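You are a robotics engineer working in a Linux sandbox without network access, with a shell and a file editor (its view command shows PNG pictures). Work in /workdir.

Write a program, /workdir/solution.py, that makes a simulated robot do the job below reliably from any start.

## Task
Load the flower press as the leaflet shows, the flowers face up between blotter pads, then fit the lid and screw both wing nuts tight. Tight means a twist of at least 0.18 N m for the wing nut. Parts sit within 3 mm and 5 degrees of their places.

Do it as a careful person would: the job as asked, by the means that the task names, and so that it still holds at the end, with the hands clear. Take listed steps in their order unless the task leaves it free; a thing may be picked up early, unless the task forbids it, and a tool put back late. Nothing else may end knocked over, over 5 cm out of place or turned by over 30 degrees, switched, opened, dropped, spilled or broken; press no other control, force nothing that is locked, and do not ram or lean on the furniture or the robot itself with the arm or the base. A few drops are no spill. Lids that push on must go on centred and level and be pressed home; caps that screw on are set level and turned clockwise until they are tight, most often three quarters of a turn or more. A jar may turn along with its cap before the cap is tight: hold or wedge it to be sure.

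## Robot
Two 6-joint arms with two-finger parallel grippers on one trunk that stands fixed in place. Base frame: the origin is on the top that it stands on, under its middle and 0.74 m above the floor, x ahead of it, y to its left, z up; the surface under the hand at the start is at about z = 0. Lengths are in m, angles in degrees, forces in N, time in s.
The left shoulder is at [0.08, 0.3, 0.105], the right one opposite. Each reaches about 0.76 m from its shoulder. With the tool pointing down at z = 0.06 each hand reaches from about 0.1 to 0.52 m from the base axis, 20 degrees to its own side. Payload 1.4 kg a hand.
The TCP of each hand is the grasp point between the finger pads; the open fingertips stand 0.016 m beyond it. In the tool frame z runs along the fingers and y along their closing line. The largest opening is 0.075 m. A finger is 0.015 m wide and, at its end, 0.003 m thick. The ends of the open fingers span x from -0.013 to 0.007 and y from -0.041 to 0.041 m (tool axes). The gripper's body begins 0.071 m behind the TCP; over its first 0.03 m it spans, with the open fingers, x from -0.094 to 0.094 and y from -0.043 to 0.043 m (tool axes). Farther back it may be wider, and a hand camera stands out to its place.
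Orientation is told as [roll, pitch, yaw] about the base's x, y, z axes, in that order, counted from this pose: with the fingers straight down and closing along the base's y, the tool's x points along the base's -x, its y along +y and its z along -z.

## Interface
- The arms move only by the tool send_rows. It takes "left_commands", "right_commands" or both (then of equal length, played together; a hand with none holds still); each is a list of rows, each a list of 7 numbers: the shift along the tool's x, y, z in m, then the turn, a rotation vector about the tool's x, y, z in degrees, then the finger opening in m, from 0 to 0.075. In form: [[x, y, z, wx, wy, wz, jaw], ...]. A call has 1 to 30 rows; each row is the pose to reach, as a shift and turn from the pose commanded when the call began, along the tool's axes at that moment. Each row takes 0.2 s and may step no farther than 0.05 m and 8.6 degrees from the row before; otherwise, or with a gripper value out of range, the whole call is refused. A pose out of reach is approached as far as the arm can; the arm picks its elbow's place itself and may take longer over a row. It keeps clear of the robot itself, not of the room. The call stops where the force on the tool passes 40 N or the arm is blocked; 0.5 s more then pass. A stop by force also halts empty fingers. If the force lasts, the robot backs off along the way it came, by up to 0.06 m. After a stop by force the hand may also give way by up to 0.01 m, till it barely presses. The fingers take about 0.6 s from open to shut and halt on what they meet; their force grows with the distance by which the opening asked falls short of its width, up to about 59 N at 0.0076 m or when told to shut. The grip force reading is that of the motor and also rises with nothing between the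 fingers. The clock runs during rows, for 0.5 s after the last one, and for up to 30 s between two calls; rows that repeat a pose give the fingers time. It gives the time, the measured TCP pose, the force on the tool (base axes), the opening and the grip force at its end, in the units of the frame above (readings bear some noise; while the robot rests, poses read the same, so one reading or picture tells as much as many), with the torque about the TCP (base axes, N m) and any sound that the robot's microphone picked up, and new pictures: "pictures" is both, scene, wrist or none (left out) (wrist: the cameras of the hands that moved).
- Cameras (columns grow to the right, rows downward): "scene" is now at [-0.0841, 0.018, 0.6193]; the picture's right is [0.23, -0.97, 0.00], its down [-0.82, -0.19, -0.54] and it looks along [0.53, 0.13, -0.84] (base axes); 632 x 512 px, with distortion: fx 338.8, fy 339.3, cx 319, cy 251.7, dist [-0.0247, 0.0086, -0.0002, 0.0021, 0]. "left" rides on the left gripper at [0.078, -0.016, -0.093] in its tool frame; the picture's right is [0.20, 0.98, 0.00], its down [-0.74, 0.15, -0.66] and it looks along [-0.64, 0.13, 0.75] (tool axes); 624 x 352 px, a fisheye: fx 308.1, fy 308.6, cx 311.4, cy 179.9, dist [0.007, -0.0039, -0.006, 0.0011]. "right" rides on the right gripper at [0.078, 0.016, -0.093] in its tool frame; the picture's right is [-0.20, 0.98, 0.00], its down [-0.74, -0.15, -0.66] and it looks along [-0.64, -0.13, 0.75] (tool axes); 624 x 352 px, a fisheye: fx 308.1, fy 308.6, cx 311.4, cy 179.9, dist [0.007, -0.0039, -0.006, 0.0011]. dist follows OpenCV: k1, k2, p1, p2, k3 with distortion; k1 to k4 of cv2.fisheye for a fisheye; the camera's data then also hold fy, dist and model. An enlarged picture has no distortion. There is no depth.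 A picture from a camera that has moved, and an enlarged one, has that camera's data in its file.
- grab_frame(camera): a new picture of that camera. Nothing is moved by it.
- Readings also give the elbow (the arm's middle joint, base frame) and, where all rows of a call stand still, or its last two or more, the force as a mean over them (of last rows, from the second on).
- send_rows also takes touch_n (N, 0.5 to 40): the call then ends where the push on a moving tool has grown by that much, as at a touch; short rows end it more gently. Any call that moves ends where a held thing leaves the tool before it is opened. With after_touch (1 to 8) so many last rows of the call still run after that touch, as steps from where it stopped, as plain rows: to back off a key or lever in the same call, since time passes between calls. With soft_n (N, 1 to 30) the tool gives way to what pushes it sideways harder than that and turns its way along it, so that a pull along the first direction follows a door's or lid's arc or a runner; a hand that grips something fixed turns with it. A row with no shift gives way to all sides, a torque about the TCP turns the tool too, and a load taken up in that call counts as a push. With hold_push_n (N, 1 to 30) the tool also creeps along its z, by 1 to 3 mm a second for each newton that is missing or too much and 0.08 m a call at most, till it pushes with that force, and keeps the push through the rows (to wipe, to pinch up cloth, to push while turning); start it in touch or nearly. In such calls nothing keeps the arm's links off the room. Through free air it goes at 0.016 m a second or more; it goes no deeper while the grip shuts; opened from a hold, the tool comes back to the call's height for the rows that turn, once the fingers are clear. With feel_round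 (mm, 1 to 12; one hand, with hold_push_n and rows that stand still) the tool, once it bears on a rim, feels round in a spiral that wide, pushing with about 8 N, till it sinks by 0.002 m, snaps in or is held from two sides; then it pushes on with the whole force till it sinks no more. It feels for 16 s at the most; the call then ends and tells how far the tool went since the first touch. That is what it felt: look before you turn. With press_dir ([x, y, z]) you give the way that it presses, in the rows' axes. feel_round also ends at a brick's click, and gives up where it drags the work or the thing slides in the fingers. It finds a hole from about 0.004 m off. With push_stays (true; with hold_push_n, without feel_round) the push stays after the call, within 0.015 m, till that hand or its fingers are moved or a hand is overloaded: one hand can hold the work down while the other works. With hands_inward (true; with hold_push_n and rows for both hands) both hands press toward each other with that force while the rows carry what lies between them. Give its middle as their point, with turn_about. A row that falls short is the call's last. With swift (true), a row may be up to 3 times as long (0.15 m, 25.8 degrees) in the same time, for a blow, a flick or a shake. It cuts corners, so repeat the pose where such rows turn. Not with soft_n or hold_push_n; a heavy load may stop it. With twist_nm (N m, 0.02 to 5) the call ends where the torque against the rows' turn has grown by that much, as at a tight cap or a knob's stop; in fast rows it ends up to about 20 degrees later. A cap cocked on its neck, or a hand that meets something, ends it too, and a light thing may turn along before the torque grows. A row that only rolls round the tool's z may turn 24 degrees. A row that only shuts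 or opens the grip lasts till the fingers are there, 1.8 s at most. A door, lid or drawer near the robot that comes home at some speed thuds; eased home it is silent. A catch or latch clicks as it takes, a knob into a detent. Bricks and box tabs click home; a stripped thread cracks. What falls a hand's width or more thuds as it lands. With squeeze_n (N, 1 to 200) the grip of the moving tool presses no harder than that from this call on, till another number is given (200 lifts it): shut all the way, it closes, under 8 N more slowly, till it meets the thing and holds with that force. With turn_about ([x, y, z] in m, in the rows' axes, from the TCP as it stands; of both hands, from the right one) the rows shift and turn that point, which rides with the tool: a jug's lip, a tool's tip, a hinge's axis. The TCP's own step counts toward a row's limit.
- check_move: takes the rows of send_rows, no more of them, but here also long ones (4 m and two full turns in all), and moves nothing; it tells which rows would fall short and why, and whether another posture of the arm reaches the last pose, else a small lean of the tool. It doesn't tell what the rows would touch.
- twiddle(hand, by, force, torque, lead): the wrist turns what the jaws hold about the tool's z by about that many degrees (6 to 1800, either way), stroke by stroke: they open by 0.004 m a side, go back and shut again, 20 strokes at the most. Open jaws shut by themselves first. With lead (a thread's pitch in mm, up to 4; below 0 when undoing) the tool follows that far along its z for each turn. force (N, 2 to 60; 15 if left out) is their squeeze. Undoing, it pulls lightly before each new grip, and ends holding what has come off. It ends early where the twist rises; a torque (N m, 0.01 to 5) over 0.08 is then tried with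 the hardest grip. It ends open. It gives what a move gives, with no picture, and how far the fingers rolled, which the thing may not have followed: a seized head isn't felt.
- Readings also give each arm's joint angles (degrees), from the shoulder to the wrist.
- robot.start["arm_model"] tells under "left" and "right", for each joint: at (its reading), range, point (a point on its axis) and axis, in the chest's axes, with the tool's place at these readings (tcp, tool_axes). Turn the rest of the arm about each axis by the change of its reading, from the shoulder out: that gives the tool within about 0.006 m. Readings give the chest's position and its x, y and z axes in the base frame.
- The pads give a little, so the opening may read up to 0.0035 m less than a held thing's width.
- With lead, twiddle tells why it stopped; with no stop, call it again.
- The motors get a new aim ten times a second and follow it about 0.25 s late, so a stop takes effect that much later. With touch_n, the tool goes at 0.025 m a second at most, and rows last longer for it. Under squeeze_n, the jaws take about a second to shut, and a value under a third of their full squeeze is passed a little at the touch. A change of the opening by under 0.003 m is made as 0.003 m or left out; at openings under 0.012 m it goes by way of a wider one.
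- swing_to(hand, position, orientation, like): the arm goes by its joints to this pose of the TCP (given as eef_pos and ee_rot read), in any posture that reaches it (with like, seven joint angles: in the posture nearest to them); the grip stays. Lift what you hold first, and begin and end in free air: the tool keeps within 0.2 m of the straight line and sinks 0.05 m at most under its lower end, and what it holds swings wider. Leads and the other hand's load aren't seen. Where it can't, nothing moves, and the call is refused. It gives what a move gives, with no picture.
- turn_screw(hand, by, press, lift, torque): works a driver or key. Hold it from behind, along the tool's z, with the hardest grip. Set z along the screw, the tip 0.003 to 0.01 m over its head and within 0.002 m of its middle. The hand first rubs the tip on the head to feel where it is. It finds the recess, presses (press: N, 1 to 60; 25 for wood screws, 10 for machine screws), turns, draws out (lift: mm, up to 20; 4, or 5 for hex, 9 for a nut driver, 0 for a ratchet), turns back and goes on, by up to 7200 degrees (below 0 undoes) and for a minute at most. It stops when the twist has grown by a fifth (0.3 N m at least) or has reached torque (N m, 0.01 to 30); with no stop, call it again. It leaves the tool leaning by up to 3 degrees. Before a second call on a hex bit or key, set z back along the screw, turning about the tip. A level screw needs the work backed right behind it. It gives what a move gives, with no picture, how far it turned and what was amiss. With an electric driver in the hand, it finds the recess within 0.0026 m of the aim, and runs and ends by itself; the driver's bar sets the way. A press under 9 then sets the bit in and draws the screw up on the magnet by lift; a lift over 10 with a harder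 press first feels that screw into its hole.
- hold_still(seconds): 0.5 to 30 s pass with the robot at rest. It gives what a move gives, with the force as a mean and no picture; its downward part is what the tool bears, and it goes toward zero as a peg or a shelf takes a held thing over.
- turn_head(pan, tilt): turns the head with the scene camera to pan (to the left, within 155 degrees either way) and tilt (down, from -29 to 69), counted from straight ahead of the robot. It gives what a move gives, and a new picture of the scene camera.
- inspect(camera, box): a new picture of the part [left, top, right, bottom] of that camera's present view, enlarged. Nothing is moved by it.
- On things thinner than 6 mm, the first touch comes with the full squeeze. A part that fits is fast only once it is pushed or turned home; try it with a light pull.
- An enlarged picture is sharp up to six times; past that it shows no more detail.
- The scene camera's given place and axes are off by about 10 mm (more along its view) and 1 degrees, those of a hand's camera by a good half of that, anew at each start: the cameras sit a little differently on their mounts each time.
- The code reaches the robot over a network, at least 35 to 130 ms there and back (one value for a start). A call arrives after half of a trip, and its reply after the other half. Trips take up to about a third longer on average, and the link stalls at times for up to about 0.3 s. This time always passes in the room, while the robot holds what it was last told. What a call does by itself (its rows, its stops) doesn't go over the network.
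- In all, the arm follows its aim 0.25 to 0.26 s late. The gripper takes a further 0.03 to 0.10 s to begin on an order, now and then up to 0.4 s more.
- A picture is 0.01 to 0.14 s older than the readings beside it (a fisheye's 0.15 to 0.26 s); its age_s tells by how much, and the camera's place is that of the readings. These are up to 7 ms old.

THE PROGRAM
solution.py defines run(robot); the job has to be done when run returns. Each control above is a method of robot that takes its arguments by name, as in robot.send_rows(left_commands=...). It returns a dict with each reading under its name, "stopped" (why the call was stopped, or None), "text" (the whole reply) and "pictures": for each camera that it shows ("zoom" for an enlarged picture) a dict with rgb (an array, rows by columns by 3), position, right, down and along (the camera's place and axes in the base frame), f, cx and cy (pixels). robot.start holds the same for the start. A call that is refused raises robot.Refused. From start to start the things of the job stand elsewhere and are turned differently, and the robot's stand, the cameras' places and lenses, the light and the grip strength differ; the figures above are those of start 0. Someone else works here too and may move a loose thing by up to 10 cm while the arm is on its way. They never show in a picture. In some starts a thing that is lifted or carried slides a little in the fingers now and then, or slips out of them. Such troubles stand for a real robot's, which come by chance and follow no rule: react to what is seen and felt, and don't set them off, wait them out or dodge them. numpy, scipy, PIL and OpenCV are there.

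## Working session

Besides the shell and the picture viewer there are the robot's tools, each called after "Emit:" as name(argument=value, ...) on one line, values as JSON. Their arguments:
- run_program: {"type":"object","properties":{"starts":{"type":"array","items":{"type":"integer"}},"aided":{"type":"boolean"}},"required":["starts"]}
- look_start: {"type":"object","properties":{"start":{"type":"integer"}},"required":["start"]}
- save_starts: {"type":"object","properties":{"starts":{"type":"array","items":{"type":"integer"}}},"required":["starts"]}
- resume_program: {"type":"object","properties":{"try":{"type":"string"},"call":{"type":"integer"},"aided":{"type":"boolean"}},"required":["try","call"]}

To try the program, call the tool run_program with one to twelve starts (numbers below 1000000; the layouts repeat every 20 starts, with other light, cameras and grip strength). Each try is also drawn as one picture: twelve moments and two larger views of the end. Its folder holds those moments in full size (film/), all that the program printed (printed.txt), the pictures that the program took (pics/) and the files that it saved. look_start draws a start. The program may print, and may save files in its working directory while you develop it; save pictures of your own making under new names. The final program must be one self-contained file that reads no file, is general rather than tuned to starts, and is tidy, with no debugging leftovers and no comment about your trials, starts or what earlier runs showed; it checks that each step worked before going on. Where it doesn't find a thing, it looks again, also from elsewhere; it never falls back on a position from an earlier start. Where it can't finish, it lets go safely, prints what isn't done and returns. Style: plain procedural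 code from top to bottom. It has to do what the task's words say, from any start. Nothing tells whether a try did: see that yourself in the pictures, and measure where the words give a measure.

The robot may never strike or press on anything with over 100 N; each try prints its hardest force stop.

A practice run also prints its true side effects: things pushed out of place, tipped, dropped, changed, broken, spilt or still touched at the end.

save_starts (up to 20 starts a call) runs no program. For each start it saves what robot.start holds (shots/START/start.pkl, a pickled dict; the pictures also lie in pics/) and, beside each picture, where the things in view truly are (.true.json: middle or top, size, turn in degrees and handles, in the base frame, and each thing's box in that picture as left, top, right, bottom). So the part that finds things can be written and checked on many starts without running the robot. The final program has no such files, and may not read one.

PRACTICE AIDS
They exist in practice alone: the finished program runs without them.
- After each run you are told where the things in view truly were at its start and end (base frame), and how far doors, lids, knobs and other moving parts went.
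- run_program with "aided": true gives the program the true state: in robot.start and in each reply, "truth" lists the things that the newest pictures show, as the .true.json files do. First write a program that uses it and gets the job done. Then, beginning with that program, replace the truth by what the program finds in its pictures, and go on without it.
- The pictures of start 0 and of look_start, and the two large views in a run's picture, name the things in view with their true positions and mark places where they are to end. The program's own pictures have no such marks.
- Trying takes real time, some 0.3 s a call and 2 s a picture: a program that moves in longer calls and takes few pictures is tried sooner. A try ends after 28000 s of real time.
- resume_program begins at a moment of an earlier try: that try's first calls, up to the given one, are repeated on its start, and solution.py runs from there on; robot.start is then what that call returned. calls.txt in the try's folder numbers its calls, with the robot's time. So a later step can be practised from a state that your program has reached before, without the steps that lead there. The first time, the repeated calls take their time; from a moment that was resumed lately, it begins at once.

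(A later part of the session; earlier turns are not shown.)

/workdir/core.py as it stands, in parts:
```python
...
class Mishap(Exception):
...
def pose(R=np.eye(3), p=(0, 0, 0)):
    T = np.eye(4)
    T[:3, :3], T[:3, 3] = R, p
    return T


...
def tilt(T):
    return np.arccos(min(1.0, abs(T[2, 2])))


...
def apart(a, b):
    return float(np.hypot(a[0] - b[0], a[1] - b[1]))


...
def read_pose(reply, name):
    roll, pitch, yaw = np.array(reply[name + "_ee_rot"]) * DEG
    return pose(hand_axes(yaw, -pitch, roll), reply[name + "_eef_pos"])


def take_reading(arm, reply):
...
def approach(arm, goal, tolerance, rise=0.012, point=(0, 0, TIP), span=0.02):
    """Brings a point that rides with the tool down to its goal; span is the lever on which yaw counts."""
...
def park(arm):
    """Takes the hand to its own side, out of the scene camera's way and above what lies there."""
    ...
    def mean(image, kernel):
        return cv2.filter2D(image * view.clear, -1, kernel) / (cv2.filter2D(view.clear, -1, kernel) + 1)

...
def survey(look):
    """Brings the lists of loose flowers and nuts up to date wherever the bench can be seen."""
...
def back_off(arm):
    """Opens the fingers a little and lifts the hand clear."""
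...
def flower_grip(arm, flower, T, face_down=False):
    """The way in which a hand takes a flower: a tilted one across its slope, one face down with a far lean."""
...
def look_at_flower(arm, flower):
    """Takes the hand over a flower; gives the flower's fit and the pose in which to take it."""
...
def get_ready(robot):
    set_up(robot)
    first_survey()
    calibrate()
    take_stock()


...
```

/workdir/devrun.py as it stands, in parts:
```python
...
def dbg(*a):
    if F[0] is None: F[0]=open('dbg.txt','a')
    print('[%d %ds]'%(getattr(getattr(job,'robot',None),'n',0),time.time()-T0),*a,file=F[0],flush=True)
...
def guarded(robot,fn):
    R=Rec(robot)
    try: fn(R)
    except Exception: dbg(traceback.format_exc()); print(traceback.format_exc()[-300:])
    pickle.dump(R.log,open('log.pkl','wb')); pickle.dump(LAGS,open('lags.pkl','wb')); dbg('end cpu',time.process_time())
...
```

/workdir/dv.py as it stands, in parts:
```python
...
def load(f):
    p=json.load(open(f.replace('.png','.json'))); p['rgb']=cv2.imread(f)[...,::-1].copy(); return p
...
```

```bash
cd /workdir; cp solution.py tmp/sol_036.py; cp tmp/solution_035.py solution.py; python3 - <<'E'
import pickle,glob,numpy as np
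for s in (0,10,14,8,15):
    D=pickle.load(open('runs/036_start%d/pinch.pkl'%s,'rb'))
    print('==',s,D[0][0],[len(d[3]) for d in D])
    for name,kind,p,out in D[:4]:
        print(' ',kind)
        for o in out[:1]+out[-5:-1]: print('    ',' | '.join('%.1f %.1f(%.1f)%s'%(t-o[0][0],w*1000,f,'S'*st) for t,w,f,st in o))
E
```

```text
== 0 steps200 [5, 10, 7, 17, 3, 15, 8]
  pink
     0.0 41.0(0.0) | 1.4 38.0(0.1) | 2.8 35.3(1.1)S | 3.8 31.9(3.2)S | 4.9 31.9(3.6)
     0.0 41.0(0.0) | 1.4 38.0(0.1) | 2.8 35.3(1.1)S | 3.8 31.9(3.2)S | 4.9 31.9(3.6)
     0.0 40.7(0.0) | 1.4 37.6(0.1) | 2.5 35.0(1.0)S | 3.4 31.5(2.8) | 4.5 31.5(3.1)
     0.0 41.4(0.1) | 0.9 38.4(0.0) | 1.8 33.4(1.7) | 3.0 32.3(1.2)S | 4.1 32.3(0.1)
     0.0 41.4(0.1) | 1.3 38.4(0.0) | 2.7 35.3(0.0) | 4.1 32.3(0.0) | 5.1 32.3(0.1)
  yellow
     0.0 41.0(0.0) | 1.4 38.0(0.0) | 2.7 35.0(1.3)S | 3.8 31.5(3.6)S | 4.8 31.5(3.1)
     0.0 41.4(0.0) | 1.4 38.4(0.1) | 2.4 35.3(0.0) | 3.5 30.8(2.0)S | 4.5 30.8(2.6)
     0.0 41.0(0.1) | 1.4 38.0(0.1) | 2.7 35.0(0.0) | 4.0 32.3(1.5)S | 5.1 32.3(1.5)
     0.0 41.0(0.1) | 0.9 38.4(0.0) | 2.3 35.3(0.1) | 3.4 32.3(0.0)S | 4.5 32.3(0.4)
     0.0 41.4(0.1) | 1.4 38.4(0.1) | 2.8 35.3(0.0) | 4.1 32.3(0.9) | 5.2 32.3(0.6)
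  pink
     0.0 41.4(0.0) | 1.4 38.4(0.2) | 2.6 33.8(2.4)S | 3.7 31.9(3.7) | 4.7 31.9(2.6)
     0.0 41.4(0.1) | 1.4 38.4(0.0) | 2.8 33.4(1.4) | 3.8 31.9(2.6) | 4.9 31.9(3.6)
     0.0 40.7(0.1) | 1.3 37.6(0.0) | 2.4 35.0(0.8)S | 3.4 31.5(3.4)S | 4.5 31.5(2.4)
     0.0 41.4(0.0) | 1.4 38.4(0.0) | 2.7 33.4(1.6) | 4.3 32.3(0.1) | 5.4 32.3(0.5)
     0.0 41.4(0.0) | 1.4 38.4(0.1) | 2.8 35.3(0.1) | 4.1 32.7(0.2) | 5.2 32.7(0.1)
  pink
     0.0 41.0(0.1) | 1.3 38.0(0.0) | 2.4 35.0(0.2)S | 3.5 31.5(2.9)S | 4.5 31.5(3.1)
     0.0 41.4(0.0) | 0.9 38.4(0.0) | 1.7 35.3(0.0) | 2.7 30.8(2.3)S | 3.8 30.8(2.7)
     0.0 40.7(0.1) | 0.9 37.6(0.0) | 2.2 34.6(0.4) | 3.4 31.9(1.2)S | 4.4 31.9(1.4)
     0.0 41.0(0.1) | 0.9 38.0(0.0) | 1.8 35.0(0.0) | 3.1 32.3(0.8) | 4.2 32.3(1.1)
     0.0 41.4(0.0) | 1.1 38.4(0.1) | 2.5 35.3(0.0) | 3.6 29.3(3.7)S | 5.2 32.3(0.0)
== 10 one200 [20, 6, 8, 17, 8, 29, 25, 15]
  yellow
     0.0 40.9(0.1) | 1.0 32.5(3.1) | 1.9 32.5(3.0)
     0.0 41.2(0.1) | 1.1 31.4(2.9)S | 2.0 31.4(3.9)
     0.0 41.4(0.0) | 1.0 31.4(3.5)S | 2.0 31.4(4.0)
     0.0 41.2(0.1) | 1.0 31.4(3.7)S | 2.0 32.2(0.6)
     0.0 41.2(0.0) | 5.6 32.2(0.1) | 6.6 32.2(0.5)
  purple
     0.0 40.9(0.1) | 0.9 32.5(3.0) | 1.9 32.5(1.8)
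     0.0 41.4(0.0) | 1.1 31.4(3.5)S | 2.0 31.4(3.9)
     0.0 41.2(0.1) | 1.1 31.4(3.3)S | 2.0 31.4(3.5)
     0.0 41.2(0.1) | 1.0 32.2(0.1)S | 1.9 32.2(0.1)
     0.0 41.2(0.1) | 5.5 32.2(0.8) | 6.5 32.2(0.3)
  pink
     0.0 41.2(0.1) | 1.0 31.6(3.6)S | 2.0 31.6(4.4)
     0.0 40.6(0.0) | 1.1 32.2(3.0)S | 2.1 32.2(3.0)
     0.0 41.2(0.1) | 1.2 31.4(4.2)S | 2.1 31.4(4.0)
     0.0 41.4(0.1) | 1.0 31.9(0.1)S | 1.9 32.2(0.0)
     0.0 41.2(0.1) | 0.9 32.2(0.7) | 1.9 32.2(0.3)
  purple
     0.0 41.2(0.0) | 1.1 31.1(4.6)S | 2.0 31.1(4.3)
     0.0 41.2(0.0) | 1.4 32.2(0.1)S | 2.4 32.2(0.2)
     0.0 41.2(0.0) | 0.9 30.2(1.9)S | 1.8 30.2(2.2)
     0.0 41.2(0.0) | 1.7 33.0(0.2) | 3.2 31.4(1.0)
     0.0 41.4(0.0) | 0.8 30.5(3.3) | 1.8 33.0(0.1)
== 14 steps5 [3, 5, 3, 7, 4, 5, 5]
  purple
     0.0 40.9(0.1) | 1.3 38.0(0.0) | 2.6 34.2(1.6) | 4.2 31.9(0.2) | 5.2 31.9(0.0)
     0.0 40.9(0.1) | 1.3 38.0(0.0) | 2.6 34.2(1.6) | 4.2 31.9(0.2) | 5.2 31.9(0.0)
     0.0 40.9(0.1) | 1.4 37.0(0.0) | 2.2 34.0(0.1) | 3.5 33.2(0.1) | 4.5 33.2(0.0)
  yellow
     0.0 41.4(0.1) | 1.3 38.2(0.1) | 2.9 35.5(0.6)S | 4.2 31.9(3.9)S | 5.2 31.9(3.7)
     0.0 41.4(0.1) | 1.3 38.2(0.1) | 2.9 35.5(0.6)S | 4.2 31.9(3.9)S | 5.2 31.9(3.7)
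     0.0 40.9(0.0) | 1.3 37.0(0.2) | 2.9 35.3(0.9) | 4.2 32.5(2.7) | 4.8 31.3(3.0)S
     0.0 40.7(0.0) | 1.4 36.7(0.0) | 2.7 35.7(0.0) | 4.1 33.2(0.2) | 5.1 33.2(0.0)
     0.0 41.2(0.1) | 0.8 37.2(0.1) | 2.1 34.2(0.2) | 3.5 31.9(0.1) | 4.5 32.1(0.7)
  pink
     0.0 40.9(0.0) | 0.8 38.0(0.2) | 2.1 33.6(2.3) | 3.7 32.1(0.0) | 4.7 32.3(0.3)
     0.0 40.9(0.0) | 0.8 38.0(0.2) | 2.1 33.6(2.3) | 3.7 32.1(0.0) | 4.7 32.3(0.3)
     0.0 41.4(0.1) | 1.3 37.4(0.0) | 2.7 33.4(0.0) | 3.5 33.4(0.0) | 4.5 33.4(0.1)
  pink
     0.0 40.9(0.0) | 0.8 37.2(0.1) | 2.1 33.4(2.8) | 2.9 32.3(14.9)S | 4.4 31.7(1.3)
     0.0 40.9(0.1) | 1.3 37.0(0.1) | 2.7 36.1(0.0) | 3.7 30.9(2.3) | 4.7 30.9(1.9)
     0.0 40.9(0.0) | 0.8 37.8(0.0) | 2.1 33.8(0.0) | 3.5 33.2(0.0) | 5.1 32.3(1.2)
     0.0 41.4(0.1) | 1.3 37.4(0.1) | 2.1 33.6(0.1) | 3.5 32.3(0.0) | 4.5 32.5(0.7)
     0.0 41.6(0.0) | 0.8 37.6(0.0) | 2.1 33.6(0.0) | 3.5 33.0(0.1) | 4.5 33.0(0.0)
== 8 ramp200 [6, 5, 10, 13, 12, 27, 3, 16]
  pink
     0.0 41.0(0.1) | 2.0 30.8(3.1)S | 3.1 30.8(3.3)
     0.0 40.8(0.0) | 2.4 30.6(3.5) | 3.4 30.6(3.6)
     0.0 40.6(0.1) | 1.5 34.7(0.6)S | 2.5 31.2(2.0)S
     0.0 41.3(0.1) | 2.9 31.7(0.2) | 4.0 31.6(0.8)
     0.0 40.6(0.0) | 2.4 31.7(0.3) | 3.5 31.7(0.4)
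  purple
     0.0 41.0(0.1) | 2.6 30.7(2.8)S | 3.6 30.7(2.6)
     0.0 41.0(0.1) | 2.6 30.7(2.8)S | 3.6 30.7(2.6)
     0.0 40.7(0.1) | 2.1 31.4(2.2)S | 3.2 31.4(2.3)
     0.0 41.3(0.0) | 2.9 29.9(7.0) | 4.5 31.6(0.0)
     0.0 40.6(0.1) | 2.5 31.7(1.4) | 3.5 31.7(0.7)
  yellow
     0.0 40.8(0.0) | 2.8 31.7(3.0) | 3.9 31.7(3.6)
     0.0 40.6(0.2) | 2.8 31.5(3.0) | 3.9 31.5(3.2)
     0.0 41.5(0.0) | 1.6 34.3(1.1)S | 2.8 31.0(3.8)
     0.0 41.0(0.1) | 1.5 34.4(0.6)S | 3.2 31.7(0.5)
     0.0 40.7(0.1) | 2.4 31.8(0.8) | 3.4 31.8(0.0)
  pink
     0.0 40.9(0.0) | 2.5 30.7(3.0) | 3.5 30.7(2.7)
     0.0 41.3(0.0) | 2.4 31.1(2.4) | 3.4 31.1(3.0)
     0.0 41.1(0.0) | 2.6 32.2(1.4) | 3.6 32.1(1.6)
     0.0 41.3(0.0) | 2.6 32.3(0.0) | 3.6 32.4(0.3)
     0.0 41.4(0.0) | 2.9 32.3(0.0) | 3.9 32.3(0.8)
== 15 to35 [29, 4, 5, 25, 26, 9, 4, 22]
  purple
     0.0 41.1(0.0) | 1.4 33.8(1.8)S | 2.4 33.8(1.4)
     0.0 41.1(0.1) | 1.5 34.8(0.1) | 2.4 34.8(0.4)
     0.0 40.8(0.1) | 0.8 34.8(0.5) | 1.8 34.8(0.6)
     0.0 40.8(0.1) | 1.0 35.1(0.1) | 2.0 35.1(0.2)
     0.0 41.1(0.1) | 1.0 35.1(0.6) | 2.0 35.1(0.3)
  purple
     0.0 41.1(0.0) | 1.8 34.6(0.1) | 2.7 34.8(0.5)
     0.0 41.1(0.0) | 1.8 34.6(0.1) | 2.7 34.8(0.5)
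     0.0 40.8(0.2) | 1.0 34.8(0.4) | 2.0 34.8(0.1)
     0.0 40.8(0.0) | 1.0 34.8(0.3) | 2.0 34.8(0.3)
  pink
     0.0 41.1(0.1) | 1.0 33.8(1.5)S | 2.0 33.8(1.7)
     0.0 41.1(0.1) | 1.0 33.8(1.5)S | 2.0 33.8(1.7)
     0.0 40.8(0.1) | 1.0 34.8(0.7)S | 2.0 34.8(0.9)
     0.0 40.8(0.0) | 0.9 33.8(4.5)S | 1.9 34.8(0.2)
     0.0 40.8(0.1) | 1.0 34.8(0.0) | 2.0 34.8(0.1)
  yellow
     0.0 40.8(0.1) | 0.9 34.1(1.8)S | 1.9 34.1(1.5)
     0.0 40.6(0.0) | 1.0 34.8(1.1)S | 2.0 34.8(1.0)
     0.0 40.8(0.1) | 1.0 35.1(0.8)S | 2.1 35.1(1.3)
     0.0 41.1(0.0) | 1.0 34.3(1.7)S | 2.0 34.6(0.5)
     0.0 40.8(0.1) | 0.8 34.6(0.1) | 1.8 34.6(0.5)
```

```bash
cd /workdir; python3 - <<'E'
import pickle,glob,numpy as np
D=pickle.load(open('runs/036_start7/pinch.pkl','rb'))
for name,kind,p,out in D:
    print(kind,p[:2].round(2),len(out),' '.join('%.0f'%(o[1][1]*1000)+('>%.0f'%(o[2][1]*1000) if abs(o[2][1]-o[1][1])>.0008 else '') for o in out))
    for o in out:
        if min(o[1][1],o[2][1])<0.0305: print('    ',' | '.join('%.1f %.1f(%.1f)%s'%(t-o[0][0],w*1000,f,'S'*st) for t,w,f,st in o))
E
```

```text
pink [ 0.28 -0.12] 65 34 35 35>33 35 34>33 35 35 35 34 32 34 34 35 34 34 34 34 35 35 35 34 34 36>31 32 35>31 34 35>29 34 34 32 31 31 34>30 34 31>29 33>32 34 34 34 34 33>32 32 35 35 35 34 32 34 35 34 34 32 35 35 35 34>28 35>31 32 32 32 32>31 34>29 33 32 33
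     0.0 41.0(0.0) | 1.1 35.0(0.3) | 2.6 28.6(2.8)
     0.0 40.6(0.0) | 1.7 30.8(4.5) | 2.7 30.4(3.4)
     0.0 41.5(0.1) | 1.8 30.8(4.8) | 2.8 30.3(3.1)
     0.0 41.3(0.0) | 1.2 34.3(0.5) | 2.7 30.3(3.7)
     0.0 41.3(0.0) | 1.7 30.9(13.5) | 3.1 28.9(5.6)
     0.0 41.1(0.0) | 1.0 34.5(9.4) | 2.5 28.2(1.9)
     0.0 40.6(0.0) | 1.2 33.7(0.1) | 2.1 29.2(3.9)
pink [ 0.25 -0.05] 70 34 33 34 35 34 35 34 35 34 35 34 35 35 34 35 34 37 34 35 34 35 34 34 34 35 34 34 34 35 34 34 34 35 34 34 34 35 34 34 34 35 35 35 34 35 35 34 34 36 33 34 35 36>32 34 35>31 34 34 34 35 34 34 34 34 34 35 35>30 34 32>28 30 33
     0.0 40.6(0.0) | 1.2 34.8(0.5) | 2.8 29.6(12.8)
     0.0 41.1(0.2) | 1.8 31.5(10.3) | 3.4 28.1(5.0)
     0.0 41.0(0.1) | 1.7 30.4(1.7) | 2.7 30.4(2.4)
pink [ 0.45 -0.06] 70 34 35 36>33 35 35>33 35 34>33 35 35>33 35 32 34 34 34 34 34 34 35 34 34 34 34 34 35>31 34 33 34 34 32 35>30 34>31 34 34>30 34 34 34>28 32 32 32>31 30 32 29 32 32 31 32 32 31 32 31 32 32 31 32 32 29>26 31>28 31 31>27 30 31 28>26 31>28 31 31 31>29 31 31>25 29 31>25
     0.0 41.5(0.0) | 1.0 34.7(8.6) | 2.5 29.6(6.0)
     0.0 41.1(0.1) | 1.2 34.3(0.6) | 2.2 29.9(4.6)
     0.0 41.1(0.1) | 1.1 34.3(0.8) | 2.6 28.1(4.5)
     0.0 40.6(0.1) | 1.8 30.3(2.2) | 2.8 30.3(2.4)
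     0.0 40.5(0.0) | 1.8 28.6(10.9) | 3.3 28.1(5.4)
     0.0 40.8(0.0) | 1.1 31.1(6.0) | 2.1 30.3(2.2)
     0.0 40.6(0.0) | 1.2 30.6(4.1) | 2.2 30.3(2.6)
     0.0 40.6(0.0) | 1.7 29.2(15.1) | 3.3 25.8(6.6)
     0.0 41.1(0.1) | 1.4 31.3(0.4) | 2.3 27.9(3.1)
     0.0 41.0(0.1) | 1.3 30.9(0.3) | 2.8 27.2(3.9)
     0.0 41.1(0.1) | 2.4 30.4(1.1) | 3.3 30.4(1.3)
     0.0 40.6(0.0) | 1.9 27.7(9.9) | 3.4 25.8(8.6)
     0.0 41.0(0.1) | 1.4 31.1(0.7) | 2.3 27.5(3.0)
     0.0 41.0(0.2) | 1.4 30.9(1.3) | 2.8 28.7(2.7)
     0.0 41.0(0.1) | 1.3 31.1(0.8) | 2.8 25.2(4.3)
     0.0 41.5(0.1) | 1.3 28.6(4.6) | 2.3 28.1(2.4)
     0.0 41.1(0.1) | 1.6 31.3(0.0) | 3.1 25.2(5.7)
yellow [ 0.45 -0.14] 70 35 35 34 35 33 34 34>33 34 36 34>33 35 36 35 35 35 35 33 34 35>33 35 35 34 34 34 35 36 35 34 35 34 34 35 34 34 33 34 35 34 34 35 35 35 34 35 34 34 35>33 34 35 34 34 35 34 34 36 33 34 36 33 34 36 35>33 34 35 34 35 35 33 34 35
yellow [ 0.29 -0.25] 19 34 34 34 35 34 34 34 34 34 34 35>30 34 35 34 34 31>26 32 32 32
     0.0 40.8(0.0) | 1.2 34.8(0.9) | 2.1 30.3(3.2)
     0.0 41.0(0.1) | 1.7 30.9(14.3) | 3.2 26.4(17.1)
yellow [0.16 0.  ] 22 35>33 34 35 34 35 33 34 35 34 35 35 35 34 35 34 34 36 35 33 35 34 35
```

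```bash
cd /workdir; python3 - <<'E'
import pickle,glob,numpy as np
A=[]
for d in sorted(glob.glob('runs/033_*')):
    try: D=pickle.load(open(d+'/pinch.pkl','rb'))
    except Exception as e: continue
    for kind,p,jaw,sq,out in D:
        for i,o in enumerate(out):
            A.append((sq,o[0][0],o[0][1]*1000,o[0][2]))
            if o[0][1]<0.0286:
                print(d[5:],kind,sq,i,' | '.join('%.1f %.1f(%.1f)'%(t,w*1000,f) for t,w,f,s in o)); break
A=np.array(A)
for sq in (2.5,3):
  B=A[A[:,0]==sq]; print(sq,len(B))
  print('rows=dt 3.6..4.6, cols=w 25..35')
  H=np.histogram2d(B[:,1],B[:,2],[np.arange(3.55,4.7,0.1),np.arange(24.5,35.6,.5)])[0].astype(int)
  print('    ',' '.join('%4.1f'%w for w in np.arange(24.75,35.5,.5)))
  for t,h in zip(np.arange(3.6,4.7,.1),H): print('%.1f '%t,' '.join('%4s'%(x or '.') for x in h))
E
```

```text
033_start10 yellow 2.5 21 4.5 27.7(6.3) | 6.1 27.7(6.9)
033_start10 purple 3 18 4.3 24.6(2.1) | 6.0 25.5(7.0)
033_start10 pink 2.5 8 4.3 24.9(21.0) | 6.0 24.9(6.4)
033_start10 purple 3 20 4.3 27.2(7.9) | 6.0 27.4(6.7)
033_start14 pink 2.5 12 4.3 26.7(13.3) | 6.0 27.3(6.7)
033_start14 pink 3 21 4.4 28.1(6.9) | 6.1 28.1(6.7)
033_start15 purple 2.5 10 4.0 28.3(6.4) | 5.7 28.3(6.6)
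033_start15 pink 2.5 25 4.3 26.0(19.8) | 6.0 24.2(7.0)
033_start15 pink 2.5 13 4.5 28.1(6.6) | 6.2 28.1(6.7)
033_start7 purple 2.5 24 4.6 25.8(7.3) | 6.2 26.4(6.5)
033_start7 pink 3 23 4.3 27.4(6.7) | 6.0 27.4(6.7)
033_start7 pink 2.5 5 4.3 28.4(5.8) | 5.9 28.4(6.0)
033_start7 yellow 3 8 3.9 20.2(0.2) | 5.6 0.0(4.1)
2.5 308
rows=dt 3.6..4.6, cols=w 25..35
     24.8 25.2 25.8 26.2 26.8 27.2 27.8 28.2 28.8 29.2 29.8 30.2 30.8 31.2 31.8 32.2 32.8 33.2 33.8 34.2 34.8 35.2
3.6     .    .    .    .    .    .    .    .    .    .    1    1    .    .    .    3    .    7    1    .    .    .
3.7     .    .    .    .    .    .    .    .    .    4    .    2    1    7   15    4    .    5    .    .    .    .
3.8     .    .    .    .    .    .    .    .    5    8    9   14    3   22   75   14    2    6    1    2    .    .
3.9     .    .    .    .    .    .    .    .    1    5    2    8    1    9   14    2    .    .    .    .    .    .
4.0     .    .    .    .    .    .    .    1    1    9    5   10    2    .    2    .    2    7    .    .    .    .
4.1     .    .    .    .    .    .    .    .    .    1    1    1    .    .    .    .    .    1    .    .    .    .
4.2     .    .    .    .    .    .    .    .    .    1    1    .    .    .    .    .    .    .    .    .    .    .
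4.3     1    .    .    1    1    .    .    1    1    .    .    .    .    .    .    .    .    .    .    .    .    .
4.4     .    .    .    .    .    .    .    .    .    1    .    .    .    .    .    .    .    .    .    .    .    .
4.5     .    .    .    .    .    .    1    1    .    .    .    .    .    .    .    .    .    .    .    .    .    .
4.6     .    .    1    .    .    .    .    .    .    .    .    .    .    .    .    .    .    .    .    .    .    .
3 277
rows=dt 3.6..4.6, cols=w 25..35
     24.8 25.2 25.8 26.2 26.8 27.2 27.8 28.2 28.8 29.2 29.8 30.2 30.8 31.2 31.8 32.2 32.8 33.2 33.8 34.2 34.8 35.2
3.6     .    .    .    .    .    .    .    .    .    .    2    4    .    .    .    3    .    .    1    .    .    .
3.7     .    .    .    .    .    .    .    .    .    4    .    1    2    5   12    8    2    .    .    .    .    .
3.8     .    .    .    .    .    .    .    .    1    2    7   13    2   22   80   18    3    .    2    .    .    .
3.9     .    .    .    .    .    .    .    .    1    1    4    1    2    3   14    5    .    .    .    .    .    .
4.0     .    .    .    .    .    .    .    .    2    4    2   13    8    1    7    1    .    .    .    .    .    .
4.1     .    .    .    .    .    .    .    .    .    .    .    3    1    .    2    .    .    .    .    .    .    .
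4.2     .    .    .    .    .    .    .    .    .    1    .    .    .    .    .    .    .    .    .    .    .    .
4.3     1    .    .    .    .    2    .    .    .    .    1    1    .    .    .    .    .    .    .    .    .    .
4.4     .    .    .    .    .    .    .    1    .    .    .    .    .    .    .    .    .    .    .    .    .    .
4.5     .    .    .    .    .    .    .    .    .    .    .    .    .    .    .    .    .    .    .    .    .    .
4.6     .    .    .    .    .    .    .    .    .    .    .    .    .    .    .    .    .    .    .    .    .    .
```

```bash
cd /workdir
cat > solution.py <<'E'
import sys; sys.path.insert(0,'/workdir')
from devrun import *
def one(j,n=1): return [[0.]*6+[j]]*n
PROT={0:('film',0.,1),10:('film',0.,1),14:('film',0.,3),15:('film',.035,200),
      7:('long',0,1),8:('long',0,1),3:('long',0,1),11:('freeze',0,1),13:('freeze',0,1),19:('freeze',0,1)}
def main(R):
    name,jaw0,sq=PROT[int(os.getcwd().split('start')[-1])]
    core.get_ready(R)
    data=[]; survey(scene_view); t00=time.time(); LIM=1300
    F=sorted((t for t in job.things if t.kind!='nut'),key=lambda t:apart(t.p,(0.3,-0.08)))[:9]
    for k,f in enumerate(F):
        if time.time()-t00>LIM: break
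        try:
            g=[flower_grip(arm,f,pose(p=f.p-FLOWER_MIDDLE)) for arm in job.arms]
            arm=min(filter(None,g),key=lambda g:g.cost).arm; a=arm.name
            park(job.right if arm is job.left else job.left)
            fit,grip=look_at_flower(arm,f); approach(arm,grip,0.0014,0.014)
            dbg('FLOWER',f.kind,f.p,name,a,'tilt %.0f'%(tilt(fit.T)/DEG)); out=[]; films=[]
            S=lambda rows,**kw: job.robot.send_rows(**{a+'_commands':rows},**kw)
            for rep in range(80):
                if name=='film':
                    seq=[S(one(.0445,2),squeeze_n=200)]
                    seq.append(S([[0,0,0,0,0,0.8*(-1)**rep,jaw0]],squeeze_n=sq)); film=[]
                    for j in range(16):
                        r=job.robot.grab_frame(camera=a); P=r['pictures'][a]
                        film.append((r.get('taken'),P.get('age_s'),P['rgb'][150:300,190:440].copy()))
                    seq.append(job.robot.hold_still(seconds=0.5)); seq.append(S([[0,0,-0.001,0,0,0,jaw0],[0.]*6+[jaw0]])); films.append(film)
                else:
                    seq=[S(one(.0476,1),squeeze_n=200)]
                    seq.append(S(one(0.,6),squeeze_n=sq))
                    jaw=0. if name=='long' else float(seq[-1][a+'_width'])
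                    seq.append(S([[0,0,-0.001,0,0,0,jaw]]*2+[[0.]*6+[jaw]]*2))
                out.append([(r['time'],r[a+'_width'],r[a+'_grasp_force'],bool(r['stopped'])) for r in seq])
                w,fo=out[-1][-1][1:3]
                if min(o[1] for o in out[-1])<(0.0295 if sq<3 else .028) or time.time()-t00>LIM: break
                if jaw0 and len(out)>2 and np.mean([o[-1][2] for o in out[-3:]])<0.45: break
            take_reading(arm,job.robot.send_rows(**{a+'_commands':one(.054)},squeeze_n=200)); arm.jaw=.054
            data.append((name,f.kind,f.p,out,films,a)); arm.in_step=False; arm.command=read_pose(arm.reply,a)
            pickle.dump(data,open('pinch.pkl','wb'))
            back_off(arm)
        except (Mishap,Trouble) as e: dbg('FAIL',e); [back_off(x) for x in job.arms]
    for arm in job.arms: park(arm)
def run(robot): guarded(robot,main)
E
python3 - <<'E'
import pickle,json
L=pickle.load(open('/workdir/runs/030_start6/log.pkl','rb'))
print([ (e[1],{k:v for k,v in e[3].items() if k!='truth'}) for e in L if e[1]=='grab_frame'][:1])
from PIL import Image
import glob
print(open('/workdir/start0/pics/000_left.json').read()[:600])
E
python3 - <<'E'
import sys; sys.path.insert(0,'/workdir')
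import numpy as np
for hand,c,r,d,al in (('left',[0.078,-0.016,-0.093],[0.20,0.98,0],[-0.74,0.15,-0.66],[-0.64,0.13,0.75]),('right',[0.078,0.016,-0.093],[-0.20,0.98,0],[-0.74,-0.15,-0.66],[-0.64,-0.13,0.75])):
    for y in (-.022,.022):
      for z in (0.016,-0.01):
        p=np.array([0,y,z])-c; v=np.array([p@r,p@d,p@al]); th=np.arctan2(np.hypot(*v[:2]),v[2]); print(hand,y,z,(311+308*th*v[0]/np.hypot(*v[:2])).round(),(180+308*th*v[1]/np.hypot(*v[:2])).round())
E
```

```text
[('grab_frame', {'stopped': None, 'taken': ''})]
{"position": [0.3214, 0.2765, 0.2117], "right": [-0.2113, 0.9773, -0.0173], "down": [0.7396, 0.1715, 0.6509], "along": [0.639, 0.1247, -0.7591], "f": 308.1, "cx": 311.4, "cy": 179.9, "fy": 308.6, "dist": [0.007, -0.0039, -0.006, 0.0011], "model": "fisheye", "age_s": 0.192}
left -0.022 0.016 261.0 145.0
left -0.022 -0.01 252.0 186.0
left 0.022 0.016 359.0 161.0
left 0.022 -0.01 367.0 202.0
right -0.022 0.016 263.0 161.0
right -0.022 -0.01 255.0 202.0
right 0.022 0.016 361.0 145.0
right 0.022 -0.01 370.0 186.0
```

```bash
cd /workdir; sed -i "s/\[150:300,190:440\]/[115:245,200:425]/" solution.py
```

```text
(no output)
```

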